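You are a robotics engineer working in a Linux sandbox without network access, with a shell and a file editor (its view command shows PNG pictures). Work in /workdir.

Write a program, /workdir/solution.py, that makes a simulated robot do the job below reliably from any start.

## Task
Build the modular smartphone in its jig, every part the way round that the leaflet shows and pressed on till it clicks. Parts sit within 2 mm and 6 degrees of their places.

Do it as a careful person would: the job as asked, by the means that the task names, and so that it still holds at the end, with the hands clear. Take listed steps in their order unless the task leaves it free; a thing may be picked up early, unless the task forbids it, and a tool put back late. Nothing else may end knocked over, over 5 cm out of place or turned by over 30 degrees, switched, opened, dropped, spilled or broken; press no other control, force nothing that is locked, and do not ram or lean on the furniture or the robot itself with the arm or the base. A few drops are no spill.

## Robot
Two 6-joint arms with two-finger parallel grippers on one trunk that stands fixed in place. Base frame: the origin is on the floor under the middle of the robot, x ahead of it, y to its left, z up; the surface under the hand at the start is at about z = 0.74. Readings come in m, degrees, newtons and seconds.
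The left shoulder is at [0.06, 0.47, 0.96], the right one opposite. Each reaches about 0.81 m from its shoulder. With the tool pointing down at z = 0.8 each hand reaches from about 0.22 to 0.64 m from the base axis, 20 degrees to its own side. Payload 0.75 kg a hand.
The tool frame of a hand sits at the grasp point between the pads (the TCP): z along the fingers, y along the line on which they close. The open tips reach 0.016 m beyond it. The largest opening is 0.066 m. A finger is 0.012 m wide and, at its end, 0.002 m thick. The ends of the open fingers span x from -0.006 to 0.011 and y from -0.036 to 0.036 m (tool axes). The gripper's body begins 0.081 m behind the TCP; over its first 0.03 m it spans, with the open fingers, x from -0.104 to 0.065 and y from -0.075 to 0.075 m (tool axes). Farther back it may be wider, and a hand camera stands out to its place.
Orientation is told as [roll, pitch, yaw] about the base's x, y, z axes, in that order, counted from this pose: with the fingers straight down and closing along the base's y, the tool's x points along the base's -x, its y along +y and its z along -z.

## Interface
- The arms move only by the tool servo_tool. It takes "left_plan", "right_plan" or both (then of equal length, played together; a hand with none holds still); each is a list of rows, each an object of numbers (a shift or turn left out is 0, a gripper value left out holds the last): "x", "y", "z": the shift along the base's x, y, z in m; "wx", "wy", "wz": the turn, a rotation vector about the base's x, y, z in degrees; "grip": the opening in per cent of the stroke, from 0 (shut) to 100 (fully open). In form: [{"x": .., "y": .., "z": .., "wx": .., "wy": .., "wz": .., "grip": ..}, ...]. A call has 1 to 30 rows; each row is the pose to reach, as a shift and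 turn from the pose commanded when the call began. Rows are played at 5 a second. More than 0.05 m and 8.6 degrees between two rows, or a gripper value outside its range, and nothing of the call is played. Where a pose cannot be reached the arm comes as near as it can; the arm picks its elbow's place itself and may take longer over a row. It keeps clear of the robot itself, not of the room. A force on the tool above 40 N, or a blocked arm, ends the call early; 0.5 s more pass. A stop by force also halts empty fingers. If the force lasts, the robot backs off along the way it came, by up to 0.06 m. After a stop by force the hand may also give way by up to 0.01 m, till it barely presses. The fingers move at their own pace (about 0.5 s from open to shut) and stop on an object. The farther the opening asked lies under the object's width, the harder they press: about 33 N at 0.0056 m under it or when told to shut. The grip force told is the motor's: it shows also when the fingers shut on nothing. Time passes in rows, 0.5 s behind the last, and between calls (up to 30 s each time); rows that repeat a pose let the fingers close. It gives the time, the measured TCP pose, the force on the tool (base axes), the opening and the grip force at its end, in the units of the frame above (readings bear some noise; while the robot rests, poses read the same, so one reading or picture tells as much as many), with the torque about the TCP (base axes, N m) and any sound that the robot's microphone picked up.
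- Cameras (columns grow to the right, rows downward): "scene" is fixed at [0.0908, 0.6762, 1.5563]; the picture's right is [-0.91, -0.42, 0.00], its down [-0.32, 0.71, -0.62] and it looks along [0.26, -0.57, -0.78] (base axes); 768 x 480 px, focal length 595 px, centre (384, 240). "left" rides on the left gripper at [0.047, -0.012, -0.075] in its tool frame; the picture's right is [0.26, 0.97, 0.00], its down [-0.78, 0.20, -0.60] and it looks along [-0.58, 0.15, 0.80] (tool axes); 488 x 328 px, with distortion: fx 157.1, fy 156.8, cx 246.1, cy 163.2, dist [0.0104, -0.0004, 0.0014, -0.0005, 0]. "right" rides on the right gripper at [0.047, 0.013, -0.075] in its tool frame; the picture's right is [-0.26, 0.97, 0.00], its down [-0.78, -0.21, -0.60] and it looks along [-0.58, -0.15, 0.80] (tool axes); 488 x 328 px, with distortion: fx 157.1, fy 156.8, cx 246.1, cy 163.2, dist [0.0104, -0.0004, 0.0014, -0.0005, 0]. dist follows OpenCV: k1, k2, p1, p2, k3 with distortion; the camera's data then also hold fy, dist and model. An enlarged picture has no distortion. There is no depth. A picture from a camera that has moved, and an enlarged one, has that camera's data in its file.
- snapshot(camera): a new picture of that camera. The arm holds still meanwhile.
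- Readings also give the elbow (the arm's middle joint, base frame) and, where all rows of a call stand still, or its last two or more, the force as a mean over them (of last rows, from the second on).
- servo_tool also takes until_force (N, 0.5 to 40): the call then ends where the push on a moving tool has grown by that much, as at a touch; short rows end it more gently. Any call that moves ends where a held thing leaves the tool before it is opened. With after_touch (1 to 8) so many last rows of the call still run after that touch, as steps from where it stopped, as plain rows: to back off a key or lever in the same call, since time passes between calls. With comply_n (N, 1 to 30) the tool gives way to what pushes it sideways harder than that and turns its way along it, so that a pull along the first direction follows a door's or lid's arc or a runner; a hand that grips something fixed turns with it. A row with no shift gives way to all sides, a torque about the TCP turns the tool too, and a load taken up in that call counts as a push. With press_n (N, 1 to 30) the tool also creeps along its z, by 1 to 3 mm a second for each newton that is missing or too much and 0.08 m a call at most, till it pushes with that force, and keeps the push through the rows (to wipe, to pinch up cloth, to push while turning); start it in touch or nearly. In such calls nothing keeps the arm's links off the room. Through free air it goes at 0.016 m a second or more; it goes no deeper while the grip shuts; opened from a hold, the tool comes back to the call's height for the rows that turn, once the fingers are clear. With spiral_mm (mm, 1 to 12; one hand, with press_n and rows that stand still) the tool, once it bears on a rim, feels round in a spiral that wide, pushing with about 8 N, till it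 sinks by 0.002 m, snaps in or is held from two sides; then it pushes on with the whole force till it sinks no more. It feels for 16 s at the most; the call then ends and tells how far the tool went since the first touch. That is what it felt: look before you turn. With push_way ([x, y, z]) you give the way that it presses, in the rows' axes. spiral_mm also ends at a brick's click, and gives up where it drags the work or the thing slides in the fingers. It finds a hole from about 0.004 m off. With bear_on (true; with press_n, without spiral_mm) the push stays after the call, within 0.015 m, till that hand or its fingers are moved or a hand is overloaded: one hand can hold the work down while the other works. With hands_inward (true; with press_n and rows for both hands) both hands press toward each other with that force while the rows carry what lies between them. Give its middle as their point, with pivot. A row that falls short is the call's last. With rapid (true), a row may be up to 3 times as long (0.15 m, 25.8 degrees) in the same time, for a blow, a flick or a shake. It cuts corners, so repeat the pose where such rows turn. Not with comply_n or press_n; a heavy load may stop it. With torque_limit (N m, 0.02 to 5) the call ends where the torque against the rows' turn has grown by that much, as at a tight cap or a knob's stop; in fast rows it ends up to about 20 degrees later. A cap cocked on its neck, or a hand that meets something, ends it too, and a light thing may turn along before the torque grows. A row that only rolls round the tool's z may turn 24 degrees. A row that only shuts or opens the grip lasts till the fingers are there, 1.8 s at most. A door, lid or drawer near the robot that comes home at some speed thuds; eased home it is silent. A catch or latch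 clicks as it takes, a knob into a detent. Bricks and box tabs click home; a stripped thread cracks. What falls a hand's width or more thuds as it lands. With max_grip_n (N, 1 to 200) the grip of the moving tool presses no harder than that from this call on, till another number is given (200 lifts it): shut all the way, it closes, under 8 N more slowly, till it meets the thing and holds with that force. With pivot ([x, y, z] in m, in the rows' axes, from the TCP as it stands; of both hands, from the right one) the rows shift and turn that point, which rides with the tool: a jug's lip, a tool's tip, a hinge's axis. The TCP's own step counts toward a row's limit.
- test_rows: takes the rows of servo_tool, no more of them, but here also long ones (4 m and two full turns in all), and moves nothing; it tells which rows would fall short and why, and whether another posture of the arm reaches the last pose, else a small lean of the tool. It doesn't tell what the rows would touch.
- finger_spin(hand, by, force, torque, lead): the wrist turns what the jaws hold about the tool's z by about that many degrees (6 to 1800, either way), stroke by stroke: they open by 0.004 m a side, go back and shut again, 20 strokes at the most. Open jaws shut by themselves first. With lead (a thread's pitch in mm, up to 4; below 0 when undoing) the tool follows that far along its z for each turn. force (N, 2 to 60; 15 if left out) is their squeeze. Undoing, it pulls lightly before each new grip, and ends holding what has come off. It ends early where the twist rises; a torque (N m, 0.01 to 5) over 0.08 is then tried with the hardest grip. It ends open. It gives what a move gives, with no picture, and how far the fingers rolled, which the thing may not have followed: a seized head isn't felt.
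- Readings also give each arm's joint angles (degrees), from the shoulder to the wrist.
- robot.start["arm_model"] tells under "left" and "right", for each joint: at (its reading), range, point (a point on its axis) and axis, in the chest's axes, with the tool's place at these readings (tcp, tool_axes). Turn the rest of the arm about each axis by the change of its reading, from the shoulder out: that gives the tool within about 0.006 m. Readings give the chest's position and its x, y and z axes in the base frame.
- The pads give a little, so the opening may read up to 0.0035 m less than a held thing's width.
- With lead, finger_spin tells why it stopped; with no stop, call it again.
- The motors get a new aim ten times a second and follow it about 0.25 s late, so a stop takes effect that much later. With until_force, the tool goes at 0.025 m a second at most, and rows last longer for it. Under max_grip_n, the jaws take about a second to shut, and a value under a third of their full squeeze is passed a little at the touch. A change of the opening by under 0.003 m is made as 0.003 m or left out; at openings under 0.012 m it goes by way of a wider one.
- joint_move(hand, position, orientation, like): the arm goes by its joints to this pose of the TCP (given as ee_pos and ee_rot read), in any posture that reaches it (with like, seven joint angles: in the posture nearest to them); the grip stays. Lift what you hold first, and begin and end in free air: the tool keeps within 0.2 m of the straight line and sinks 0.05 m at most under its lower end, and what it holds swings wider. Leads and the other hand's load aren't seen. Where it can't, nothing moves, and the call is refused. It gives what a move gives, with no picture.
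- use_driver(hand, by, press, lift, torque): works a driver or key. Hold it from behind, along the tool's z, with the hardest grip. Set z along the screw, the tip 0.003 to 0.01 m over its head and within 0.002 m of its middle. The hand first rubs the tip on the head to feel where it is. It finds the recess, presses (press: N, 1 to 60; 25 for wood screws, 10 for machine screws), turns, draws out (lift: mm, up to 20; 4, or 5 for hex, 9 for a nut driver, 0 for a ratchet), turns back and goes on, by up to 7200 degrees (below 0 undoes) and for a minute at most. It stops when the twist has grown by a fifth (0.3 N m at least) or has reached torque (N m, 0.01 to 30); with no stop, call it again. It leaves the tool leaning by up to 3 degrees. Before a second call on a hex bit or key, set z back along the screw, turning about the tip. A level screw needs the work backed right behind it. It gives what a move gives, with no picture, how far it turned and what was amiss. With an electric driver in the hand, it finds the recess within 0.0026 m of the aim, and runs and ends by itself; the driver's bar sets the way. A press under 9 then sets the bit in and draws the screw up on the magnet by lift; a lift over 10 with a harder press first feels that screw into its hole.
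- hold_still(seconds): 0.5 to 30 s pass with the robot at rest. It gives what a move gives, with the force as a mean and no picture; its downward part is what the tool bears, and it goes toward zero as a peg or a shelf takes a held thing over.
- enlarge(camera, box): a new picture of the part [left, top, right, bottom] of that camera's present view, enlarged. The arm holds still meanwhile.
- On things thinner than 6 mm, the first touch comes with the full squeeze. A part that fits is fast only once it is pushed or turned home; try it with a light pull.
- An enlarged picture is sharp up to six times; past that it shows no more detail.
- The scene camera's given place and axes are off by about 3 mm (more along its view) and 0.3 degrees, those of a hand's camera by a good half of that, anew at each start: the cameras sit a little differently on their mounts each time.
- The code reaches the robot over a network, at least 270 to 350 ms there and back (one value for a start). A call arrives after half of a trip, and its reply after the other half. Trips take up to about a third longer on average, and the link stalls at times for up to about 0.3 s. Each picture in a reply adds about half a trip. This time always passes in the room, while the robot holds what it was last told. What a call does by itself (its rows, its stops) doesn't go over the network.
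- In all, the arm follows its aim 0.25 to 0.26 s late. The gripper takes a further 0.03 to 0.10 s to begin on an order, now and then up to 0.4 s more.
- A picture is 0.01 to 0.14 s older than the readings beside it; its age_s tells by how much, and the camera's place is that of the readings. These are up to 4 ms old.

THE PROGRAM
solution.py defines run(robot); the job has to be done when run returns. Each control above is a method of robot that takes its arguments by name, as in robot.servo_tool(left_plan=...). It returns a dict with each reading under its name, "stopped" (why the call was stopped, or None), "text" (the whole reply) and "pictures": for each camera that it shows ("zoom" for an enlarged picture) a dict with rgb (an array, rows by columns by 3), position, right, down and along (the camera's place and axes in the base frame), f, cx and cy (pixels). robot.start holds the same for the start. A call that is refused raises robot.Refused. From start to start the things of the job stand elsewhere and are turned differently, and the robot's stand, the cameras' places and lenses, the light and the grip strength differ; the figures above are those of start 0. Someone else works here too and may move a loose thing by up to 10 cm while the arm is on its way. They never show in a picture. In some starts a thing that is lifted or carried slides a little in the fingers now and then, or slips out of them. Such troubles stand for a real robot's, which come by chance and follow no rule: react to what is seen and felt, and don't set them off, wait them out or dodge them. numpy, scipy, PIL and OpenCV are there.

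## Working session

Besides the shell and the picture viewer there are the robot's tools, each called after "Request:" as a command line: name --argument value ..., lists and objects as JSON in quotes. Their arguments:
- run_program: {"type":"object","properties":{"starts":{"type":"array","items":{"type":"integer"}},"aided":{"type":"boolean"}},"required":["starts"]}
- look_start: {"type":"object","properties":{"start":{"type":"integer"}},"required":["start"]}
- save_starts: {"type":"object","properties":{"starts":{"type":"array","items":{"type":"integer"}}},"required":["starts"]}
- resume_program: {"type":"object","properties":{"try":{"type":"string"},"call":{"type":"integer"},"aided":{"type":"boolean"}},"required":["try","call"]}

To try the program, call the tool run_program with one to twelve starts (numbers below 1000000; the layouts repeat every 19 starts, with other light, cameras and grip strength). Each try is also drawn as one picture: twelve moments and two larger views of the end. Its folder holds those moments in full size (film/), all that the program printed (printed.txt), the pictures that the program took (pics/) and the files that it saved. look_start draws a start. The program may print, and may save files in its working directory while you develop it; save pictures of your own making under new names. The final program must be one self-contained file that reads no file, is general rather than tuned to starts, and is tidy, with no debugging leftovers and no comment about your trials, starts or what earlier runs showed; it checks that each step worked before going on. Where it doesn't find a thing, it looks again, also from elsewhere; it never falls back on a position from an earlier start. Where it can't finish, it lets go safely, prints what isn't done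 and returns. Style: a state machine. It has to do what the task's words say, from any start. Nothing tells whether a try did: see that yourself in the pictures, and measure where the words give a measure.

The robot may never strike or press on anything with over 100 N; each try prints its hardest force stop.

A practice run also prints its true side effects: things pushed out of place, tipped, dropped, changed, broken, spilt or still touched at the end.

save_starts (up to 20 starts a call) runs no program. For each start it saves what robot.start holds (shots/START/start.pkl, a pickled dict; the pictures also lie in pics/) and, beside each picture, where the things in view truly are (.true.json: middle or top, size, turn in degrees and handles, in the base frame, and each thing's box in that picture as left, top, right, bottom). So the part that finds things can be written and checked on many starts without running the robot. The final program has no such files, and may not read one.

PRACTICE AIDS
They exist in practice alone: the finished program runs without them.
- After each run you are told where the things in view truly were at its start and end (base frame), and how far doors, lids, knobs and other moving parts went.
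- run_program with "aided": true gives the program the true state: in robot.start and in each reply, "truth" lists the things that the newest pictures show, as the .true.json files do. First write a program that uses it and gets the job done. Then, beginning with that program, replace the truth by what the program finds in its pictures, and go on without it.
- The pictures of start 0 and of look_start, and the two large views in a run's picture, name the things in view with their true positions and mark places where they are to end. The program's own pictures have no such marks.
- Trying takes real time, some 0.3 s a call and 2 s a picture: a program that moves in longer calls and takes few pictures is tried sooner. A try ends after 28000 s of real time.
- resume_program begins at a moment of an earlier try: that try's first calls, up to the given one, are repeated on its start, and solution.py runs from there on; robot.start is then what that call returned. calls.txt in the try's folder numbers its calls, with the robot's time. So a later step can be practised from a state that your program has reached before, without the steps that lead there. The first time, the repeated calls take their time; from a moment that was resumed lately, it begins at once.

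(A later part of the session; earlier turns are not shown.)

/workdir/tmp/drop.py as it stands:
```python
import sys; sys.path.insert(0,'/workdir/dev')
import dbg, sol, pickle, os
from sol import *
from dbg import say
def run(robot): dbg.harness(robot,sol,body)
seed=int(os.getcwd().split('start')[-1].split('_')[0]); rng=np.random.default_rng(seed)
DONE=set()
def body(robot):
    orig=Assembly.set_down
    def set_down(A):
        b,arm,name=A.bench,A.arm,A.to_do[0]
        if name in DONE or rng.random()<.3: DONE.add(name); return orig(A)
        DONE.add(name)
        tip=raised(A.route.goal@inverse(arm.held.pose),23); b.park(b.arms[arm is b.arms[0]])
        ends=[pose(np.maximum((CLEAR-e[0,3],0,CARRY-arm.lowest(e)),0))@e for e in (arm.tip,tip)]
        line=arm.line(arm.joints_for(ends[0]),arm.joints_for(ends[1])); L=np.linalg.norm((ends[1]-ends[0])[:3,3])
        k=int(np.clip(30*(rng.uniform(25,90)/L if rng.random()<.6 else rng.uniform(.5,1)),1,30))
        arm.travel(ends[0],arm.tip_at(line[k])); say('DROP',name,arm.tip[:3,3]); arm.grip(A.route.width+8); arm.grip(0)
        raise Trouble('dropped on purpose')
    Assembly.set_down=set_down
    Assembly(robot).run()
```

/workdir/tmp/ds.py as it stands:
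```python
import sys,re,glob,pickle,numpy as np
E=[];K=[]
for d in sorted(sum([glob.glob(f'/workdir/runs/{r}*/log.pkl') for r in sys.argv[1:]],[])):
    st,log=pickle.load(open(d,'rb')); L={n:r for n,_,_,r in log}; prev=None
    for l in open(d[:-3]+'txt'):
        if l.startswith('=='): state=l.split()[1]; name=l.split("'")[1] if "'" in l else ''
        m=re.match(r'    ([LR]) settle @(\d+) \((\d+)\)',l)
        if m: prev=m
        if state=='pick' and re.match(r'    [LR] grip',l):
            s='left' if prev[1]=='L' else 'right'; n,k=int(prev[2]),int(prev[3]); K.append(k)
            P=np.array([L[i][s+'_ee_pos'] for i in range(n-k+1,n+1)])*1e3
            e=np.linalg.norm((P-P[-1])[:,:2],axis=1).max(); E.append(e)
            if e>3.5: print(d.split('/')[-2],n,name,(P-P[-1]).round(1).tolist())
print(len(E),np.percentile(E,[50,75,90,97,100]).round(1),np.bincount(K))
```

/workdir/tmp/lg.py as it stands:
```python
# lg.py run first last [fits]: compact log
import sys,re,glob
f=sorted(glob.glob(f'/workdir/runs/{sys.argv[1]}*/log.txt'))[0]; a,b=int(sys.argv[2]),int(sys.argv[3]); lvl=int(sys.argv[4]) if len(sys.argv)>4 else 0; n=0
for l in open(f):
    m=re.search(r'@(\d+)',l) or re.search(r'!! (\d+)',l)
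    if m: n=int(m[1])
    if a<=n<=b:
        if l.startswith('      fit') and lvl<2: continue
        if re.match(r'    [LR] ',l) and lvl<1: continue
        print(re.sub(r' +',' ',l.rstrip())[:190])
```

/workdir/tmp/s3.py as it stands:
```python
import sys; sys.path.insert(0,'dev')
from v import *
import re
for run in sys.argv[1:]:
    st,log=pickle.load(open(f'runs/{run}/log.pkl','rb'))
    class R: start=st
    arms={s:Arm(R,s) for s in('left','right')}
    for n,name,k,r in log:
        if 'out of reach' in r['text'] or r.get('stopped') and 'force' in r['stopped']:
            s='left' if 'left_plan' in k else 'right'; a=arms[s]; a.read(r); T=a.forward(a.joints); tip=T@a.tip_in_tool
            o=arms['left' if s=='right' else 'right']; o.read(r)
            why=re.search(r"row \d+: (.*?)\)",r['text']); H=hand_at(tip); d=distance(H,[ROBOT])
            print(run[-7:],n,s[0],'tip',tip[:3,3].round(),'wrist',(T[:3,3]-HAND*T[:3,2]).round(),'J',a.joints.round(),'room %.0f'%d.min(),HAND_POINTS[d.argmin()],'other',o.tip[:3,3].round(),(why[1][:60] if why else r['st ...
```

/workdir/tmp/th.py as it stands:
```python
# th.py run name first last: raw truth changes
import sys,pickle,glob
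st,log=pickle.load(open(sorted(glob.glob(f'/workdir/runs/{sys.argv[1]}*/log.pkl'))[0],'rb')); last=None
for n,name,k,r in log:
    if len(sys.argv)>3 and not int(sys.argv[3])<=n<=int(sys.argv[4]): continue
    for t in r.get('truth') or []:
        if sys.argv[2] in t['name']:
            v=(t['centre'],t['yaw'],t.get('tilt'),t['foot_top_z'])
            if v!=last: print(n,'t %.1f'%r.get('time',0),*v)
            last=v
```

Request:
run_program --starts '[22,4,13,6,39,44,45,50,53,55]' --aided true

```text
start 22: the program ran to its end; ended at 1726 s after 678 calls; force stops 0; side effects: none; picture: runs/033_start22/film.png
truly, at the start (base frame, m): slim black battery middle [0.3, -0.275, 0.743], turned -71.0 degrees; green logic board middle [0.445, 0.375, 0.754], turned -75.0 degrees; blue socket board middle [0.316, 0.336, 0.755], turned -75.0 degrees; large silver camera middle [0.319, -0.009, 0.755], turned -86.0 degrees; gold camera middle [0.366, 0.416, 0.755], turned -75.0 degrees; small red camera middle [0.323, -0.069, 0.755], turned -86.0 degrees; grey earpiece middle [0.377, 0.357, 0.754], turned -75.0 degrees; black speaker box middle [0.407, -0.118, 0.755], turned -86.0 degrees; white card reader middle [0.351, 0.474, 0.754], turned -75.0 degrees; purple headphone module middle [0.333, -0.129, 0.755], turned -86.0 degrees; copper vibration module middle [0.434, 0.434, 0.754], turned -75.0 degrees; chip shield middle [0.419, 0.492, 0.754], turned -75.0 degrees; amber flex strip middle [0.261, -0.074, 0.755], turned -86.0 degrees; orange back shell middle [0.3, 0.146, 0.751], turned -73.0 degrees; black lens bezel middle [0.29, 0.432, 0.754], turned -75.0 degrees; module board middle [0.338, -0.068, 0.746], turned -86.0 degrees
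truly, at the end (base frame, m): slim black battery middle [0.423, 0.14, 0.761], turned -90.0 degrees; green logic board middle [0.413, 0.185, 0.76], turned -90.0 degrees; blue socket board middle [0.316, 0.336, 0.755], turned -75.0 degrees; large silver camera middle [0.445, 0.202, 0.762], turned -91.0 degrees; gold camera middle [0.445, 0.182, 0.761], turned -91.0 degrees; small red camera middle [0.4, 0.206, 0.761], turned -90.0 degrees; grey earpiece middle [0.422, 0.207, 0.761], turned 90.0 degrees; black speaker box middle [0.407, -0.118, 0.755], turned -86.0 degrees; white card reader middle [0.351, 0.474, 0.754], turned -75.0 degrees; purple headphone module middle [0.304, -0.089, 0.748], turned -131.0 degrees; copper vibration module middle [0.399, 0.077, 0.76], turned -90.0 degrees; chip shield middle [0.406, 0.185, 0.763], turned -91.0 degrees; amber flex strip middle [0.261, -0.074, 0.755], turned -86.0 degrees; orange back shell middle [0.3, 0.146, 0.751], turned -73.0 degrees; black lens bezel middle [0.29, 0.432, 0.754], turned -75.0 degrees; large yellow plug middle [0.318, -0.521, 0.744], turned 0.0 degrees
battery: clicked into its seat
logic board: clicked into its seat
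silver camera: clicked into its seat
gold camera: clicked into its seat
earpiece: clicked into its seat
red camera: clicked into its seat
chip shield: clicked into its seat
vibration module: clicked into its seat
headphone module: the arm falls short
headphone module: the arm falls short
headphone module: the arm falls short
headphone module: the arm falls short
headphone module: the arm falls short
headphone module: the arm falls short
headphone module: the arm falls short
headphone module: the arm falls short
headphone module: the arm falls short
Not done: headphone module, socket board, card reader, speaker, flex strip, back shell, lens bezel

start 4: the program ran to its end; ended at 2177 s after 764 calls; force stops 0; side effects: none; picture: runs/033_start4/film.png
truly, at the start (base frame, m): slim black battery middle [0.578, 0.306, 0.743], turned -172.0 degrees; green logic board middle [0.484, 0.423, 0.754], turned -72.0 degrees; blue socket board middle [0.357, 0.377, 0.755], turned -72.0 degrees; large silver camera middle [0.451, 0.0, 0.755], turned -92.0 degrees; gold camera middle [0.404, 0.46, 0.755], turned -72.0 degrees; small red camera middle [0.449, -0.06, 0.755], turned -92.0 degrees; grey earpiece middle [0.418, 0.401, 0.754], turned -72.0 degrees; black speaker box middle [0.527, -0.118, 0.755], turned -92.0 degrees; white card reader middle [0.386, 0.517, 0.754], turned -72.0 degrees; purple headphone module middle [0.452, -0.12, 0.755], turned -92.0 degrees; copper vibration module middle [0.471, 0.481, 0.754], turned -72.0 degrees; chip shield middle [0.452, 0.538, 0.754], turned -72.0 degrees; amber flex strip middle [0.386, -0.058, 0.755], turned -92.0 degrees; orange back shell middle [0.327, 0.182, 0.751], turned -112.0 degrees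; black lens bezel middle [0.327, 0.472, 0.754], turned -72.0 degrees; module board middle [0.464, -0.061, 0.746], turned -92.0 degrees
truly, at the end (base frame, m): slim black battery middle [0.473, 0.19, 0.761], turned -90.0 degrees; green logic board middle [0.463, 0.235, 0.76], turned -90.0 degrees; blue socket board middle [0.357, 0.377, 0.755], turned -72.0 degrees; large silver camera middle [0.495, 0.252, 0.762], turned 180.0 degrees; gold camera middle [0.495, 0.232, 0.761], turned -90.0 degrees; small red camera middle [0.449, -0.06, 0.755], turned -92.0 degrees; white card reader middle [0.386, 0.517, 0.754], turned -72.0 degrees; purple headphone module middle [0.452, -0.12, 0.755], turned -92.0 degrees; copper vibration module middle [0.471, 0.481, 0.754], turned -72.0 degrees; chip shield middle [0.452, 0.538, 0.754], turned -72.0 degrees; amber flex strip middle [0.386, -0.058, 0.755], turned -92.0 degrees; orange back shell middle [0.327, 0.182, 0.751], turned -112.0 degrees; black lens bezel middle [0.327, 0.472, 0.754], turned -72.0 degrees; small blue plug middle [0.318, -0.47, 0.744], turned 0.0 degrees; large yellow plug middle [0.368, -0.471, 0.744], turned 0.0 degrees; module board middle [0.404, 0.46, 0.746], turned -72.0 degrees
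battery: clicked into its seat
logic board: clicked into its seat
silver camera: clicked into its seat
gold camera: clicked into its seat
earpiece: the hand doesn't come to its place
earpiece: the hand doesn't come to its place
earpiece: the hand doesn't come to its place
earpiece: the hand doesn't come to its place
earpiece: the hand doesn't come to its place
earpiece: the arm falls short
earpiece: the arm falls short
earpiece: the arm falls short
Not done: earpiece, red camera, chip shield, vibration module, headphone module, socket board, card reader, speaker, flex strip, back shell, lens bezel

start 13: the program ran to its end; ended at 2152 s after 939 calls; force stops 0; side effects: none; picture: runs/033_start13/film.png
truly, at the start (base frame, m): slim black battery middle [0.277, -0.368, 0.743], turned 93.0 degrees; green logic board middle [0.475, 0.271, 0.754], turned -83.0 degrees; blue socket board middle [0.341, 0.251, 0.755], turned -83.0 degrees; large silver camera middle [0.357, -0.127, 0.755], turned -87.0 degrees; gold camera middle [0.403, 0.323, 0.755], turned -83.0 degrees; small red camera middle [0.359, -0.187, 0.755], turned -87.0 degrees; grey earpiece middle [0.405, 0.263, 0.754], turned -83.0 degrees; black speaker box middle [0.442, -0.238, 0.755], turned -87.0 degrees; white card reader middle [0.396, 0.382, 0.754], turned -83.0 degrees; purple headphone module middle [0.367, -0.247, 0.755], turned -87.0 degrees; copper vibration module middle [0.473, 0.331, 0.754], turned -83.0 degrees; chip shield middle [0.466, 0.391, 0.754], turned -83.0 degrees; amber flex strip middle [0.296, -0.19, 0.755], turned -87.0 degrees; orange back shell middle [0.267, 0.033, 0.751], turned -103.0 degrees; black lens bezel middle [0.329, 0.349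, 0.754], turned -83.0 degrees; smartphone frame middle [0.423, 0.04, 0.757], turned -90.0 degrees
truly, at the end (base frame, m): green logic board middle [0.413, 0.085, 0.76], turned -90.0 degrees; blue socket board middle [0.423, -0.023, 0.761], turned -90.0 degrees; large silver camera middle [0.445, 0.102, 0.762], turned -90.0 degrees; gold camera middle [0.445, 0.082, 0.761], turned -180.0 degrees; small red camera middle [0.4, 0.106, 0.761], turned -180.0 degrees; grey earpiece middle [0.422, 0.106, 0.761], turned -90.0 degrees; black speaker box middle [0.406, -0.002, 0.761], turned -90.0 degrees; white card reader middle [0.444, -0.002, 0.76], turned -90.0 degrees; purple headphone module middle [0.447, -0.023, 0.761], turned -90.0 degrees; copper vibration module middle [0.399, -0.023, 0.76], turned 0.0 degrees; chip shield middle [0.406, 0.085, 0.763], turned -90.0 degrees; amber flex strip middle [0.427, 0.03, 0.764], turned -90.0 degrees; orange back shell middle [0.423, 0.04, 0.769], turned -90.0 degrees; black lens bezel middle [0.445, 0.092, 0.771], turned -91.0 degrees; module board middle [0.403, 0.323, 0.746], turned -83.0 degrees; large yellow plug middle [0.318, -0.62, 0.744], turned 0.0 degrees
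battery: clicked into its seat
logic board: clicked into its seat
silver camera: clicked into its seat
gold camera: clicked into its seat
earpiece: clicked into its seat
red camera: clicked into its seat
chip shield: clicked into its seat
vibration module: stopped in row 4 (left hand): the held thing left the tool; the commanded pose is now the measured one
vibration module: clicked into its seat
headphone module: clicked into its seat
socket board: clicked into its seat
card reader: clicked into its seat
speaker: clicked into its seat
flex strip: clicked into its seat
back shell: clicked into its seat
lens bezel: clicked into its seat
The phone is built.

start 6: the program ran to its end; ended at 13989 s after 5708 calls; force stops 1, the hardest at 47 N; side effects: none; picture: runs/033_start6/film.png
truly, at the start (base frame, m): slim black battery middle [0.505, -0.199, 0.752], turned 11.0 degrees; green logic board middle [0.399, 0.233, 0.754], turned -100.0 degrees; blue socket board middle [0.265, 0.252, 0.755], turned -100.0 degrees; large silver camera middle [0.39, -0.145, 0.755], turned -95.0 degrees; gold camera middle [0.345, 0.303, 0.755], turned -100.0 degrees; small red camera middle [0.385, -0.205, 0.755], turned -95.0 degrees; grey earpiece middle [0.33, 0.245, 0.754], turned -100.0 degrees; black speaker box middle [0.46, -0.266, 0.755], turned -95.0 degrees; white card reader middle [0.355, 0.363, 0.754], turned -100.0 degrees; purple headphone module middle [0.385, -0.265, 0.755], turned -95.0 degrees; copper vibration module middle [0.414, 0.291, 0.754], turned -100.0 degrees; chip shield middle [0.424, 0.351, 0.754], turned -100.0 degrees; amber flex strip middle [0.323, -0.2, 0.755], turned -95.0 degrees; orange back shell middle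 [0.321, 0.024, 0.751], turned -82.0 degrees; black lens bezel middle [0.282, 0.35, 0.754], turned -100.0 degrees; module board middle [0.4, -0.206, 0.746], turned -95.0 degrees
truly, at the end (base frame, m): green logic board middle [0.413, 0.085, 0.76], turned -90.0 degrees; blue socket board middle [0.423, -0.023, 0.761], turned -90.0 degrees; large silver camera middle [0.445, 0.102, 0.762], turned 179.0 degrees; gold camera middle [0.445, 0.082, 0.761], turned -90.0 degrees; small red camera middle [0.4, 0.106, 0.761], turned -92.0 degrees; grey earpiece middle [0.422, 0.106, 0.761], turned -89.0 degrees; black speaker box middle [0.406, -0.002, 0.761], turned -90.0 degrees; white card reader middle [0.444, -0.002, 0.76], turned -90.0 degrees; purple headphone module middle [0.447, -0.023, 0.761], turned -90.0 degrees; chip shield middle [0.406, 0.085, 0.763], turned 91.0 degrees; amber flex strip middle [0.427, 0.03, 0.764], turned -90.0 degrees; orange back shell middle [0.423, 0.04, 0.769], turned -90.0 degrees; black lens bezel middle [0.445, 0.092, 0.771], turned -90.0 degrees; module board middle [0.342, 0.304, 0.746], turned -100.0 degrees; large yellow plug middle [0.318, -0.621, 0.744], turned 0.0 degrees; small blue plug middle [0.268, -0.62, 0.744], turned 0.0 degrees
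battery: clicked into its seat
logic board: clicked into its seat
silver camera: the arm falls short
silver camera: the hand doesn't come to its place
silver camera: the fingers didn't close on the part
silver camera: the part isn't found
silver camera: the fingers didn't close on the part
silver camera: the part isn't found
silver camera: clicked into its seat
gold camera: clicked into its seat
earpiece: the part doesn't come down in its place
earpiece: clicked into its seat
red camera: clicked into its seat
chip shield: stopped in row 8 (left hand): the force on the tool passed its limit at 47 N (the readings are from after the stop); the commanded pose is now the measured one
chip shield: clicked into its seat
vibration module: clicked into its seat
headphone module: clicked into its seat
socket board: clicked into its seat
card reader: clicked into its seat
speaker: clicked into its seat
flex strip: clicked into its seat
back shell: clicked into its seat
lens bezel: clicked into its seat
The phone is built.

start 39: the program ran to its end; ended at 1929 s after 900 calls; force stops 0; side effects: none; picture: runs/033_start39/film.png
truly, at the start (base frame, m): slim black battery middle [0.397, -0.167, 0.743], turned 169.0 degrees; green logic board middle [0.534, 0.481, 0.754], turned -71.0 degrees; blue socket board middle [0.408, 0.433, 0.755], turned -71.0 degrees; large silver camera middle [0.357, 0.071, 0.755], turned -88.0 degrees; gold camera middle [0.454, 0.517, 0.755], turned -71.0 degrees; small red camera middle [0.359, 0.011, 0.755], turned -88.0 degrees; grey earpiece middle [0.468, 0.458, 0.754], turned -71.0 degrees; black speaker box middle [0.44, -0.042, 0.755], turned -88.0 degrees; white card reader middle [0.434, 0.574, 0.754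], turned -71.0 degrees; purple headphone module middle [0.366, -0.049, 0.755], turned -88.0 degrees; copper vibration module middle [0.52, 0.539, 0.754], turned -71.0 degrees; chip shield middle [0.501, 0.596, 0.754], turned -71.0 degrees; amber flex strip middle [0.296, 0.009, 0.755], turned -88.0 degrees; orange back shell middle [0.322, 0.262, 0.751], turned -83.0 degrees; black lens bezel middle [0.376, 0.528, 0.754], turned -71.0 degrees; smartphone frame middle [0.473, 0.24, 0.757], turned -90.0 degrees
truly, at the end (base frame, m): slim black battery middle [0.473, 0.24, 0.761], turned -90.0 degrees; green logic board middle [0.463, 0.285, 0.76], turned -90.0 degrees; blue socket board middle [0.473, 0.177, 0.761], turned -90.0 degrees; large silver camera middle [0.495, 0.302, 0.762], turned -90.0 degrees; gold camera middle [0.495, 0.282, 0.761], turned -90.0 degrees; small red camera middle [0.45, 0.306, 0.761], turned -90.0 degrees; grey earpiece middle [0.472, 0.306, 0.761], turned -90.0 degrees; black speaker box middle [0.456, 0.198, 0.761], turned -90.0 degrees; white card reader middle [0.494, 0.198, 0.76], turned -90.0 degrees; purple headphone module middle [0.497, 0.177, 0.761], turned -90.0 degrees; chip shield middle [0.456, 0.285, 0.763], turned -90.0 degrees; amber flex strip middle [0.477, 0.23, 0.764], turned -90.0 degrees; orange back shell middle [0.473, 0.24, 0.769], turned -90.0 degrees; black lens bezel middle [0.495, 0.292, 0.771], turned -91.0 degrees; small blue plug middle [0.318, -0.42, 0.744], turned 0.0 degrees; large yellow plug middle [0.368, -0.421, 0.744], turned 0.0 degrees
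battery: dropped on purpose
battery: clicked into its seat
logic board: dropped on purpose
logic board: clicked into its seat
silver camera: clicked into its seat
gold camera: clicked into its seat
earpiece: dropped on purpose
earpiece: clicked into its seat
red camera: dropped on purpose
red camera: clicked into its seat
chip shield: clicked into its seat
vibration module: dropped on purpose
vibration module: clicked into its seat
headphone module: dropped on purpose
headphone module: clicked into its seat
socket board: clicked into its seat
card reader: clicked into its seat
speaker: dropped on purpose
speaker: clicked into its seat
flex strip: dropped on purpose
flex strip: clicked into its seat
back shell: dropped on purpose
back shell: clicked into its seat
lens bezel: clicked into its seat
The phone is built.

start 44: the program ran to its end; ended at 5257 s after 1981 calls; force stops 0; side effects: none; picture: runs/033_start44/film.png
truly, at the start (base frame, m): slim black battery middle [0.505, -0.199, 0.752], turned 11.0 degrees; green logic board middle [0.399, 0.233, 0.754], turned -100.0 degrees; blue socket board middle [0.265, 0.252, 0.755], turned -100.0 degrees; large silver camera middle [0.39, -0.145, 0.755], turned -95.0 degrees; gold camera middle [0.345, 0.303, 0.755], turned -100.0 degrees; small red camera middle [0.385, -0.205, 0.755], turned -95.0 degrees; grey earpiece middle [0.33, 0.245, 0.754], turned -100.0 degrees; black speaker box middle [0.46, -0.266, 0.755], turned -95.0 degrees; white card reader middle [0.355, 0.363, 0.754], turned -100.0 degrees; purple headphone module middle [0.385, -0.265, 0.755], turned -95.0 degrees; copper vibration module middle [0.414, 0.291, 0.754], turned -100.0 degrees; chip shield middle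 [0.424, 0.351, 0.754], turned -100.0 degrees; amber flex strip middle [0.323, -0.2, 0.755], turned -95.0 degrees; orange back shell middle [0.321, 0.024, 0.751], turned -82.0 degrees; black lens bezel middle [0.282, 0.35, 0.754], turned -100.0 degrees; smartphone frame middle [0.423, 0.04, 0.757], turned -90.0 degrees
truly, at the end (base frame, m): slim black battery middle [0.423, 0.04, 0.761], turned -90.0 degrees; green logic board middle [0.413, 0.085, 0.76], turned -90.0 degrees; blue socket board middle [0.265, 0.252, 0.755], turned -100.0 degrees; large silver camera middle [0.445, 0.102, 0.762], turned -89.0 degrees; gold camera middle [0.445, 0.082, 0.761], turned -91.0 degrees; small red camera middle [0.385, -0.205, 0.755], turned -95.0 degrees; grey earpiece middle [0.43, 0.089, 0.765], turned -72.0 degrees; black speaker box middle [0.46, -0.266, 0.755], turned -95.0 degrees; white card reader middle [0.355, 0.363, 0.754], turned -100.0 degrees; purple headphone module middle [0.385, -0.265, 0.755], turned -95.0 degrees; copper vibration module middle [0.414, 0.291, 0.754], turned -100.0 degrees; chip shield middle [0.424, 0.351, 0.754], turned -100.0 degrees; amber flex strip middle [0.323, -0.2, 0.755], turned -95.0 degrees; orange back shell middle [0.321, 0.025, 0.751], turned -83.0 degrees; black lens bezel middle [0.282, 0.35, 0.754], turned -100.0 degrees; module board middle [0.345, 0.303, 0.746], turned -100.0 degrees
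battery: clicked into its seat
logic board: clicked into its seat
silver camera: dropped on purpose
silver camera: clicked into its seat
gold camera: dropped on purpose
gold camera: clicked into its seat
earpiece: dropped on purpose
earpiece: the fingers didn't close on the part
earpiece: the arm falls short
earpiece: the hand doesn't come to its place
Not done: earpiece, red camera, chip shield, vibration module, headphone module, socket board, card reader, speaker, flex strip, back shell, lens bezel

start 45: the program ran to its end; ended at 2172 s after 832 calls; force stops 0; side effects: none; picture: runs/033_start45/film.png
truly, at the start (base frame, m): slim black battery middle [0.541, -0.216, 0.753], turned 72.0 degrees; green logic board middle [0.445, 0.206, 0.754], turned -87.0 degrees; blue socket board middle [0.311, 0.195, 0.755], turned -87.0 degrees; large silver camera middle [0.448, -0.141, 0.755], turned -113.0 degrees; gold camera middle [0.377, 0.263, 0.755], turned -87.0 degrees; small red camera middle [0.424, -0.197, 0.755], turned -113.0 degrees; grey earpiece middle [0.375, 0.203, 0.754], turned -87.0 degrees; black speaker box middle [0.477, -0.278, 0.755], turned -113.0 degrees; white card reader middle [0.374, 0.323, 0.754], turned -87.0 degrees; purple headphone module middle [0.406, -0.254, 0.755], turned -113.0 degrees; copper vibration module middle [0.447, 0.267, 0.754], turned -87.0 degrees; chip shield middle [0.444, 0.327, 0.754], turned -87.0 degrees; amber flex strip middle [0.366, -0.172, 0.755], turned -113.0 degrees; orange back shell middle [0.36, 0.062, 0.751], turned -94.0 degrees; black lens bezel middle [0.306, 0.294, 0.754], turned -87.0 degrees; module board middle [0.438, -0.202, 0.746], turned -113.0 degrees
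truly, at the end (base frame, m): slim black battery middle [0.473, 0.04, 0.761], turned -90.0 degrees; green logic board middle [0.463, 0.085, 0.76], turned -90.0 degrees; blue socket board middle [0.311, 0.195, 0.755], turned -87.0 degrees; large silver camera middle [0.495, 0.102, 0.762], turned -90.0 degrees; gold camera middle [0.495, 0.082, 0.761], turned 0.0 degrees; small red camera middle [0.424, -0.197, 0.755], turned -113.0 degrees; grey earpiece middle [0.438, 0.148, 0.742], turned -120.0 degrees; black speaker box middle [0.477, -0.278, 0.755], turned -113.0 degrees; white card reader middle [0.374, 0.323, 0.754], turned -87.0 degrees; purple headphone module middle [0.406, -0.254, 0.755], turned -113.0 degrees; copper vibration module middle [0.447, 0.267, 0.754], turned -87.0 degrees; chip shield middle [0.444, 0.327, 0.754], turned -87.0 degrees; amber flex strip middle [0.366, -0.172, 0.755], turned -113.0 degrees; orange back shell middle [0.36, 0.062, 0.751], turned -94.0 degrees; black lens bezel middle [0.305, 0.294, 0.754], turned -87.0 degrees; module board middle [0.438, -0.202, 0.746], turned -113.0 degrees
battery: the arm falls short
battery: the arm falls short
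battery: the arm falls short
battery: dropped on purpose
battery: clicked into its seat
logic board: dropped on purpose
logic board: clicked into its seat
silver camera: dropped on purpose
silver camera: clicked into its seat
gold camera: dropped on purpose
gold camera: clicked into its seat
earpiece: dropped on purpose
earpiece: the hand doesn't come to its place
earpiece: the hand doesn't come to its place
earpiece: the hand doesn't come to its place
earpiece: the hand doesn't come to its place
earpiece: the arm falls short
earpiece: the arm falls short
earpiece: the arm falls short
earpiece: the arm falls short
earpiece: the arm falls short
earpiece: the arm falls short
earpiece: the arm falls short
Not done: earpiece, red camera, chip shield, vibration module, headphone module, socket board, card reader, speaker, flex strip, back shell, lens bezel

start 50: the program ran to its end; ended at 2212 s after 992 calls; force stops 0; side effects: none; picture: runs/033_start50/film.png
truly, at the start (base frame, m): slim black battery middle [0.605, -0.091, 0.743], turned 28.0 degrees; green logic board middle [0.408, 0.3, 0.754], turned -114.0 degrees; blue socket board middle [0.283, 0.351, 0.755], turned -114.0 degrees; large silver camera middle [0.341, -0.03, 0.755], turned -77.0 degrees; gold camera middle [0.374, 0.381, 0.755], turned -114.0 degrees; small red camera middle [0.355, -0.089, 0.755], turned -77.0 degrees; grey earpiece middle [0.344, 0.329, 0.754], turned -114.0 degrees; black speaker box middle [0.445, -0.124, 0.755], turned -77.0 degrees; white card reader middle [0.398, 0.436, 0.754], turned -114.0 degrees; purple headphone module middle [0.373, -0.146, 0.755], turned -77.0 degrees; chip shield middle [0.462, 0.407, 0.754], turned -114.0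 degrees; amber flex strip middle [0.293, -0.103, 0.755], turned -77.0 degrees; orange back shell middle [0.287, 0.134, 0.751], turned -95.0 degrees; black lens bezel middle [0.324, 0.442, 0.754], turned -114.0 degrees; module board middle [0.369, -0.085, 0.746], turned -77.0 degrees; smartphone frame middle [0.423, 0.14, 0.757], turned -90.0 degrees
truly, at the end (base frame, m): green logic board middle [0.413, 0.185, 0.76], turned -90.0 degrees; blue socket board middle [0.423, 0.077, 0.761], turned -90.0 degrees; large silver camera middle [0.445, 0.202, 0.762], turned -91.0 degrees; gold camera middle [0.445, 0.182, 0.761], turned -90.0 degrees; small red camera middle [0.4, 0.206, 0.761], turned -89.0 degrees; grey earpiece middle [0.422, 0.207, 0.761], turned -90.0 degrees; black speaker box middle [0.406, 0.098, 0.761], turned -90.0 degrees; white card reader middle [0.444, 0.098, 0.76], turned -90.0 degrees; purple headphone module middle [0.447, 0.078, 0.761], turned -90.0 degrees; amber flex strip middle [0.427, 0.131, 0.764], turned -90.0 degrees; orange back shell middle [0.423, 0.14, 0.769], turned -90.0 degrees; black lens bezel middle [0.445, 0.192, 0.771], turned -90.0 degrees; large yellow plug middle [0.318, -0.521, 0.744], turned 0.0 degrees; small blue plug middle [0.268, -0.52, 0.744], turned 0.0 degrees; module board middle [0.374, 0.381, 0.746], turned -114.0 degrees; small red plug middle [0.368, -0.52, 0.744], turned 0.0 degrees
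battery: dropped on purpose
battery: clicked into its seat
logic board: dropped on purpose
logic board: clicked into its seat
silver camera: clicked into its seat
gold camera: dropped on purpose
gold camera: clicked into its seat
earpiece: dropped on purpose
earpiece: clicked into its seat
red camera: clicked into its seat
chip shield: clicked into its seat
vibration module: dropped on purpose
vibration module: clicked into its seat
headphone module: clicked into its seat
socket board: dropped on purpose
socket board: clicked into its seat
card reader: dropped on purpose
card reader: clicked into its seat
speaker: clicked into its seat
flex strip: dropped on purpose
flex strip: clicked into its seat
back shell: dropped on purpose
back shell: the jig isn't seen
back shell: the jig isn't seen
back shell: clicked into its seat
lens bezel: dropped on purpose
lens bezel: clicked into its seat
The phone is built.

start 53: the program ran to its end; ended at 4937 s after 1962 calls; force stops 1, the hardest at 40 N; side effects: none; picture: runs/033_start53/film.png
truly, at the start (base frame, m): slim black battery middle [0.409, -0.234, 0.745], turned 116.0 degrees; green logic board middle [0.382, 0.306, 0.754], turned -88.0 degrees; blue socket board middle [0.247, 0.296, 0.755], turned -88.0 degrees; large silver camera middle [0.332, -0.049, 0.755], turned -83.0 degrees; gold camera middle [0.314, 0.363, 0.755], turned -88.0 degrees; small red camera middle [0.339, -0.109, 0.755], turned -83.0 degrees; grey earpiece middle [0.312, 0.303, 0.754], turned -88.0 degrees; black speaker box middle [0.425, -0.154, 0.755], turned -83.0 degrees; white card reader middle [0.312, 0.423, 0.754], turned -88.0 degrees; purple headphone module middle [0.351, -0.168, 0.755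], turned -83.0 degrees; copper vibration module middle [0.384, 0.366, 0.754], turned -88.0 degrees; chip shield middle [0.382, 0.426, 0.754], turned -88.0 degrees; amber flex strip middle [0.276, -0.116, 0.755], turned -83.0 degrees; orange back shell middle [0.235, 0.11, 0.751], turned -110.0 degrees; black lens bezel middle [0.243, 0.395, 0.754], turned -88.0 degrees; smartphone frame middle [0.373, 0.14, 0.757], turned -90.0 degrees
truly, at the end (base frame, m): slim black battery middle [0.373, 0.14, 0.761], turned -90.0 degrees; green logic board middle [0.363, 0.185, 0.76], turned -90.0 degrees; blue socket board middle [0.247, 0.296, 0.755], turned -88.0 degrees; large silver camera middle [0.395, 0.202, 0.762], turned -90.0 degrees; gold camera middle [0.395, 0.182, 0.761], turned -90.0 degrees; small red camera middle [0.35, 0.206, 0.761], turned -89.0 degrees; grey earpiece middle [0.372, 0.206, 0.761], turned -91.0 degrees; black speaker box middle [0.425, -0.154, 0.755], turned -83.0 degrees; white card reader middle [0.312, 0.423, 0.754], turned -88.0 degrees; purple headphone module middle [0.351, -0.168, 0.755], turned -83.0 degrees; copper vibration module middle [0.355, 0.127, 0.766], turned 68.0 degrees; chip shield middle [0.356, 0.185, 0.763], turned -90.0 degrees; amber flex strip middle [0.276, -0.116, 0.755], turned -83.0 degrees; orange back shell middle [0.235, 0.11, 0.751], turned -110.0 degrees; black lens bezel middle [0.243, 0.395, 0.754], turned -88.0 degrees; small red plug middle [0.318, -0.52, 0.744], turned 0.0 degrees
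battery: clicked into its seat
logic board: stopped in row 3 (left hand): the force on the tool passed its limit at 40 N (the readings are from after the stop); the commanded pose is now the measured one
logic board: dropped on purpose
logic board: clicked into its seat
silver camera: clicked into its seat
gold camera: dropped on purpose
gold camera: clicked into its seat
earpiece: dropped on purpose
earpiece: the hand doesn't come to its place
earpiece: the hand doesn't come to its place
earpiece: clicked into its seat
red camera: dropped on purpose
red camera: clicked into its seat
chip shield: clicked into its seat
vibration module: dropped on purpose
vibration module: the hand doesn't come to its place
vibration module: the arm falls short
vibration module: the arm falls short
vibration module: the arm falls short
vibration module: the arm falls short
vibration module: the arm falls short
vibration module: the arm falls short
vibration module: the arm falls short
Not done: vibration module, headphone module, socket board, card reader, speaker, flex strip, back shell, lens bezel

start 55: the program ran to its end; ended at 1170 s after 365 calls; force stops 0; side effects: none; picture: runs/033_start55/film.png
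truly, at the start (base frame, m): slim black battery middle [0.468, -0.166, 0.755], turned 68.0 degrees; green logic board middle [0.486, 0.294, 0.754], turned -79.0 degrees; blue socket board middle [0.355, 0.263, 0.755], turned -79.0 degrees; large silver camera middle [0.37, -0.125, 0.755], turned -93.0 degrees; gold camera middle [0.411, 0.34, 0.755], turned -79.0 degrees; small red camera middle [0.367, -0.185, 0.755], turned -93.0 degrees; grey earpiece middle [0.418, 0.28, 0.754], turned -79.0 degrees; black speaker box middle [0.444, -0.244, 0.755], turned -93.0 degrees; white card reader middle [0.4, 0.399, 0.754], turned -79.0 degrees; purple headphone module middle [0.369, -0.245, 0.755], turned -93.0 degrees; copper vibration module middle [0.48, 0.353, 0.754], turned -79.0 degrees; chip shield middle [0.468, 0.412, 0.754], turned -79.0 degrees; amber flex strip middle [0.304, -0.182, 0.755], turned -93.0 degrees; orange back shell middle [0.266, 0.056, 0.751], turned 106.0 degrees; black lens bezel middle [0.336, 0.361, 0.754], turned -79.0 degrees; module board middle [0.382, -0.186, 0.746], turned -93.0 degrees
truly, at the end (base frame, m): slim black battery middle [0.423, 0.09, 0.761], turned -90.0 degrees; green logic board middle [0.413, 0.135, 0.76], turned -90.0 degrees; blue socket board middle [0.355, 0.263, 0.755], turned -79.0 degrees; large silver camera middle [0.445, 0.152, 0.762], turned -91.0 degrees; gold camera middle [0.447, 0.289, 0.748], turned -78.0 degrees; small red camera middle [0.367, -0.185, 0.755], turned -93.0 degrees; grey earpiece middle [0.416, 0.28, 0.754], turned -79.0 degrees; black speaker box middle [0.444, -0.244, 0.755], turned -93.0 degrees; white card reader middle [0.4, 0.399, 0.754], turned -79.0 degrees;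 purple headphone module middle [0.369, -0.245, 0.755], turned -93.0 degrees; copper vibration module middle [0.48, 0.353, 0.754], turned -79.0 degrees; chip shield middle [0.468, 0.412, 0.754], turned -79.0 degrees; amber flex strip middle [0.304, -0.182, 0.755], turned -93.0 degrees; orange back shell middle [0.266, 0.056, 0.751], turned 106.0 degrees; black lens bezel middle [0.336, 0.361, 0.754], turned -79.0 degrees; large yellow plug middle [0.318, -0.57, 0.744], turned 0.0 degrees
battery: dropped on purpose
battery: clicked into its seat
logic board: clicked into its seat
silver camera: dropped on purpose
silver camera: clicked into its seat
gold camera: dropped on purpose
Not done: gold camera, earpiece, red camera, chip shield, vibration module, headphone module, socket board, card reader, speaker, flex strip, back shell, lens bezel
```

```bash
cd /workdir; python tmp/s3.py 033_start22 033_start4 033_start44 033_start45 033_start53 033_start6 | cut -c1-200 | awk '{k=$1; if(c[k]++<5) print}'
```

```text
start22 417 l tip [216.  46. 787.] wrist [ 229.   42. 1002.] J [-68.  45.  81.  -3.  56. -39.] room -1 [ 15. -54. -50.] other [ 299. -434.  977.] the arm would meet the robot's body; short by 0.01 m a
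start22 447 r tip [209.  51. 790.] wrist [ 216.   40. 1005.] J [73. 58. 56.  2. 64. 49.] room 1 [ 15.  54. -50.] other [294. 437. 985.] the arm would meet the robot's body; short by 0.012 m and 0.
start22 474 l tip [216.  50. 786.] wrist [ 229.   45. 1002.] J [-68.  45.  82.  -3.  56. -39.] room -1 [ 15. -54. -50.] other [ 299. -434.  979.] the arm would meet the robot's body; short by 0.011 m 
start22 520 r tip [210.  49. 785.] wrist [ 218.   39. 1000.] J [73. 58. 56.  2. 64. 49.] room -4 [ 15.  54. -50.] other [294. 436. 984.] the arm would meet the robot's body; short by 0.014 m and 0.
start22 547 l tip [217.  49. 786.] wrist [ 230.   45. 1001.] J [-68.  45.  81.  -3.  56. -39.] room -0 [ 15. -54. -50.] other [ 300. -436.  976.] the arm would meet the robot's body; short by 0.009 m 
_start4 621 l tip [220. 543. 785.] wrist [ 221.  540. 1001.] J [ 23.   6. 145.   1.  28.  24.] room 18 [ 19. -58. -75.] other [ 307. -436.  986.] the arm would meet the robot's body; short by 0.009 m 
_start4 650 l tip [221. 540. 783.] wrist [224. 537. 999.] J [ 22.   7. 145.   2.  28.  22.] room 17 [ 39. -20. -76.] other [ 309. -442.  984.] the arm would meet the robot's body; short by 0.013 m and
_start4 660 l tip [218. 543. 784.] wrist [ 221.  541. 1000.] J [ 24.   6. 145.   1.  28.  24.] room 17 [ 19. -58. -75.] other [ 308. -442.  984.] the arm would meet the robot's body; short by 0.011 m 
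start44 1332 l tip [361.  14. 807.] wrist [ 456.   18. 1000.] J [-49.  80.  12. -20. 104. -61.] room 164 [ 60.  15. -91.] other [ 302. -439.  980.] joint 2 at its end (1 is at the shoulder
start45 121 l tip [209.  59. 809.] wrist [ 220.   54. 1025.] J [-69.  40.  84.  -2.  58. -39.] room 18 [ 15.   0. -50.] other [ 306. -441.  982.] the arm would meet the robot's body; short by 0.004 m 
start45 145 r tip [204.  57. 809.] wrist [ 201.   54. 1024.] J [75. 58. 51. -1. 70. 43.] room 16 [ 15.   0. -50.] other [298. 437. 984.] the arm would meet the robot's body; short by 0.011 m and 0.
start45 164 l tip [209.  58. 810.] wrist [ 221.   51. 1025.] J [-69.  41.  83.  -2.  59. -39.] room 18 [ 15. -54. -50.] other [ 303. -441.  988.] the arm would meet the robot's body; short by 0.003 m 
start45 788 r tip [ 220. -210.  785.] wrist [ 217. -212. 1001.] J [ 59.  23. 120.  -1.  36.  27.] room -4 [ 15.  54. -50.] other [299. 437. 983.] the arm would meet the robot's body; short by 0.003 m 
start45 811 r tip [ 219. -241.  785.] wrist [ 217. -242. 1001.] J [ 55.  20. 125.  -1.  34.  24.] room -4 [ 15.  54. -50.] other [299. 436. 985.] the arm would meet the robot's body; short by 0.02 m a
start53 116 l tip [384. 299. 757.] wrist [379. 302. 973.] J [-28.  35. 107.  -1.  36.  61.] room 128 [ 20. -72. -95.] other [ 299. -450.  978.] ol passed its limit at 40 N (the reading
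start53 1761 l tip [209. 249. 807.] wrist [ 208.  253. 1022.] J [-56.  14. 127.  -0.  37. -25.] room 14 [ 15.   0. -50.] other [ 296. -449.  977.] the arm would meet the robot's body; short by 0.009 m
start53 1817 l tip [208. 248. 809.] wrist [ 207.  253. 1025.] J [-56.  14. 127.  -0.  37. -26.] room 17 [ 15.   0. -50.] other [ 296. -451.  982.] the arm would meet the robot's body; short by 0.007 m
start53 1843 l tip [209. 249. 807.] wrist [ 209.  253. 1022.] J [-56.  14. 127.  -0.  37. -25.] room 15 [ 15.   0. -50.] other [ 297. -451.  981.] the arm would meet the robot's body; short by 0.012 m
start53 1864 l tip [209. 247. 810.] wrist [ 208.  251. 1026.] J [-56.  14. 127.  -0.  38. -26.] room 18 [ 15.   0. -50.] other [ 296. -451.  978.] the arm would meet the robot's body; short by 0.01 m 
_start6 164 l tip [193.  24. 781.] wrist [207.  29. 996.] J [-72.  46.  80.  -4.  54. -71.] room -3 [ 15.  54. -50.] other [ 298. -438.  984.] the arm would meet the robot's body; short by 0.006 m and
_start6 4407 l tip [454. 309. 782.] wrist [465. 499. 883.] J [  4.  54.  94. -68.  70. -37.] room 205 [-28.  72. -95.] other [ 298. -438.  980.] ol passed its limit at 47 N (the reading
```

```bash
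cd /workdir; n=$(grep -m1 "== plan \['headphone" runs/033_start22/log.txt | grep -o "@[0-9]*" | tr -d @); python tmp/lg.py 033_start22 $n $((n+95)) 0 | cut -c1-210; python tmp/th.py 033_start22 "headphone module" $n $((n+95)) | cut -c1-80 | head -14
```

```text
== plan ['vibration module'] @357 t=743
== advance ['vibration module'] @357 t=743
== plan ['headphone module'] @357 t=743
 route right tilt 0 width 8.0 + 15 cost 3.1 rest [283.26 -7.29 744.24] lean 0 hand 0 from [ 334.41 -130.47 752. ] yaw -86 tilt 0
== pick ['headphone module'] @357 t=743
== set_down ['headphone module'] @368 t=776
== release ['headphone module'] @379 t=793
== inspect ['headphone module'] @381 t=798
 in seat [ 83.76 -163.98 -14. -0.03 -0.06 -55.09]
== plan ['headphone module'] @384 t=800
 route left tilt 0 width 14.0 + 15 cost 0.3 seat from [284.2 -6.43 744. ] yaw -145 tilt 0
== pick ['headphone module'] @384 t=800
== find ['headphone module'] @388 t=815
 !! 417 None ["left hand out of reach, approached as far as the arm can: row 12 (row 12: the arm would meet the robot's body; short by 0.01 m and 0.0 degrees)"]
 TROUBLE the arm falls short
== recover ['headphone module'] @417 t=911
== find ['headphone module'] @418 t=913
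 !! 447 None ["right hand out of reach, approached as far as the arm can: row 1 (row 1: the arm would meet the robot's body; short by 0.012 m and 0.0 degrees)"]
 TROUBLE the arm falls short
== recover ['headphone module'] @447 t=1013
== find ['headphone module'] @448 t=1015
357 t 743.3 [0.333, -0.129, 0.755] -86.0 0 [0.752, 0.757]
366 t 773.1 [0.333, -0.128, 0.755] -86.0 0 [0.752, 0.758]
367 t 776.4 [0.334, -0.127, 0.773] -86.0 1 [0.771, 0.776]
369 t 781.4 [0.279, -0.005, 0.771] -145.0 1 [0.768, 0.774]
370 t 0.0 [0.279, -0.003, 0.771] -145.0 1 [0.768, 0.774]
372 t 785.5 [0.283, -0.004, 0.755] -145.0 1 [0.752, 0.758]
373 t 787.6 [0.281, -0.007, 0.755] -145.0 1 [0.752, 0.758]
376 t 791.5 [0.282, -0.005, 0.748] -145.0 1 [0.745, 0.751]
380 t 795.5 [0.282, -0.005, 0.748] -145.0 0 [0.745, 0.75]
386 t 815.1 [0.304, -0.089, 0.748] -131.0 0 [0.745, 0.75]
```

```bash
cd /workdir/tmp; cat ep.py; cat sg.py; python ep.py 033_start22 033_start4 033_start44 033_start45 033_start53 033_start55 | cut -c1-200 | awk '{k=$1; if(c[k]++<14) print}'
```

```text
# ep.py runs: one line for each find
from ds import *
import re
for run in sys.argv[1:]:
    L=open(f'/workdir/runs/{run}/log.txt').read().split('\n'); TT={}; FF=fits(run)
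    st=[(i,re.match(r"== (\w+) \['(.*)'\] @(\d+)",l)) for i,l in enumerate(L) if l.startswith('== ')]; st=[(i,m[1],m[2],int(m[3])) for i,m in st if m]
    for k,(i,s,name,n) in enumerate(st):
        if s!='find': continue
        e=st[k+1][3]
        if name not in TT: TT[name]=truths(run,name)
        t=[t for m,t in TT[name] if m<=e][-1]; c=1e3*np.array(t['centre']); offs=[]
        for j in seeks(FF,n,e):
            f,cc,T=FF[0][j]['cam']; ray=T[:3,:3]@np.r_[((244,163)-cc)/f,1]; offs.append(np.linalg.norm((T[:3,3]+ray*(c[2]-T[2,3])/ray[2]-c)[:2]))
        nxt=L[st[k+1][0]+1]; m=re.search(r'cost (\S+) (\w+).*from (\[.*\]) yaw (\S+) tilt (\S+)',nxt)
        after=' '.join(x[1] for x in st[k+2:k+5])
        print(run[-2:],name[:6],'@%d'%n,'true',c.round(),t.get('tilt'),'spots',len(offs),'hit',[(j,int(o)) for j,o in enumerate(offs) if o<16][:3],'->',(m[2],m[3].replace('  ',' '),m[5]) if m else st[k+1][1],after)
# sg.py run first last [max]: re-run the sightings on the logged pictures
from fv import *
import sol
def seeks(FF,a,b):
    seen=set()
    for i,F in enumerate(FF[0]):
        if a<=F['n']<=b and tuple(F['reaches'])==(24,12,6) and F['pic'] not in seen:
            seen.add(F['pic']); yield i
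def rerun(FF,i):
    F,p,bd,o=view(FF,i); name=bd[0].name; hand=[x for x in o if x.name=='finger']; others=[x for x in o if x.name!='finger']
    ray=p.rays(p.size[None]/2.)[0]; place=p.pose[:3,3]+ray*(748-p.pose[2,3])/ray[2]
    if distance(place,[x for x in others if x.name=='jig'])<0: place=p.pose[:3,3]+ray*(762-p.pose[2,3])/ray[2]
    return F,p,o,sorted(sightings(p,name,place,hand,others),key=lambda s:-s[0])
if __name__=='__main__':
    FF=fits(sys.argv[1]); ims=[]
    for i in list(seeks(FF,int(sys.argv[2]),int(sys.argv[3])))[:int(sys.argv[4]) if len(sys.argv)>4 else 99]:
        F,p,o,S=rerun(FF,i); print(F['n'],' '.join('%.2f/%.0f'%(e,tilt_of(q.pose)) for e,q in S[:8]),S[0][1].middle)
        ims.append(cv2.resize((255*(p.rgb/255)**.8).astype(np.uint8),None,fx=.8,fy=.8))
        for e,q in (S[0],next(s for s in S if s[1].face is not S[0][1].face)):
            im=cv2.resize(overlay(p,[q],o,z=1),None,fx=.8,fy=.8,interpolation=cv2.INTER_AREA); cv2.putText(im,'@%d %.2f tilt %.0f'%(F['n'],e,tilt_of(q.pose)),(4,16),0,.5,(255,0,255),2); ims.append(im)
    tile(ims,3)
134 [0.9 1.7 1.9 2.6 3.3] [ 0 46 52 16  7  9  2  0  0  0  2]Traceback (most recent call last):
  File "/workdir/tmp/ep.py", line 5, in <module>
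    L=open(f'/workdir/runs/{run}/log.txt').read().split('\n'); TT={}; FF=fits(run)
                                                                         ^^^^
NameError: name 'fits' is not defined
```

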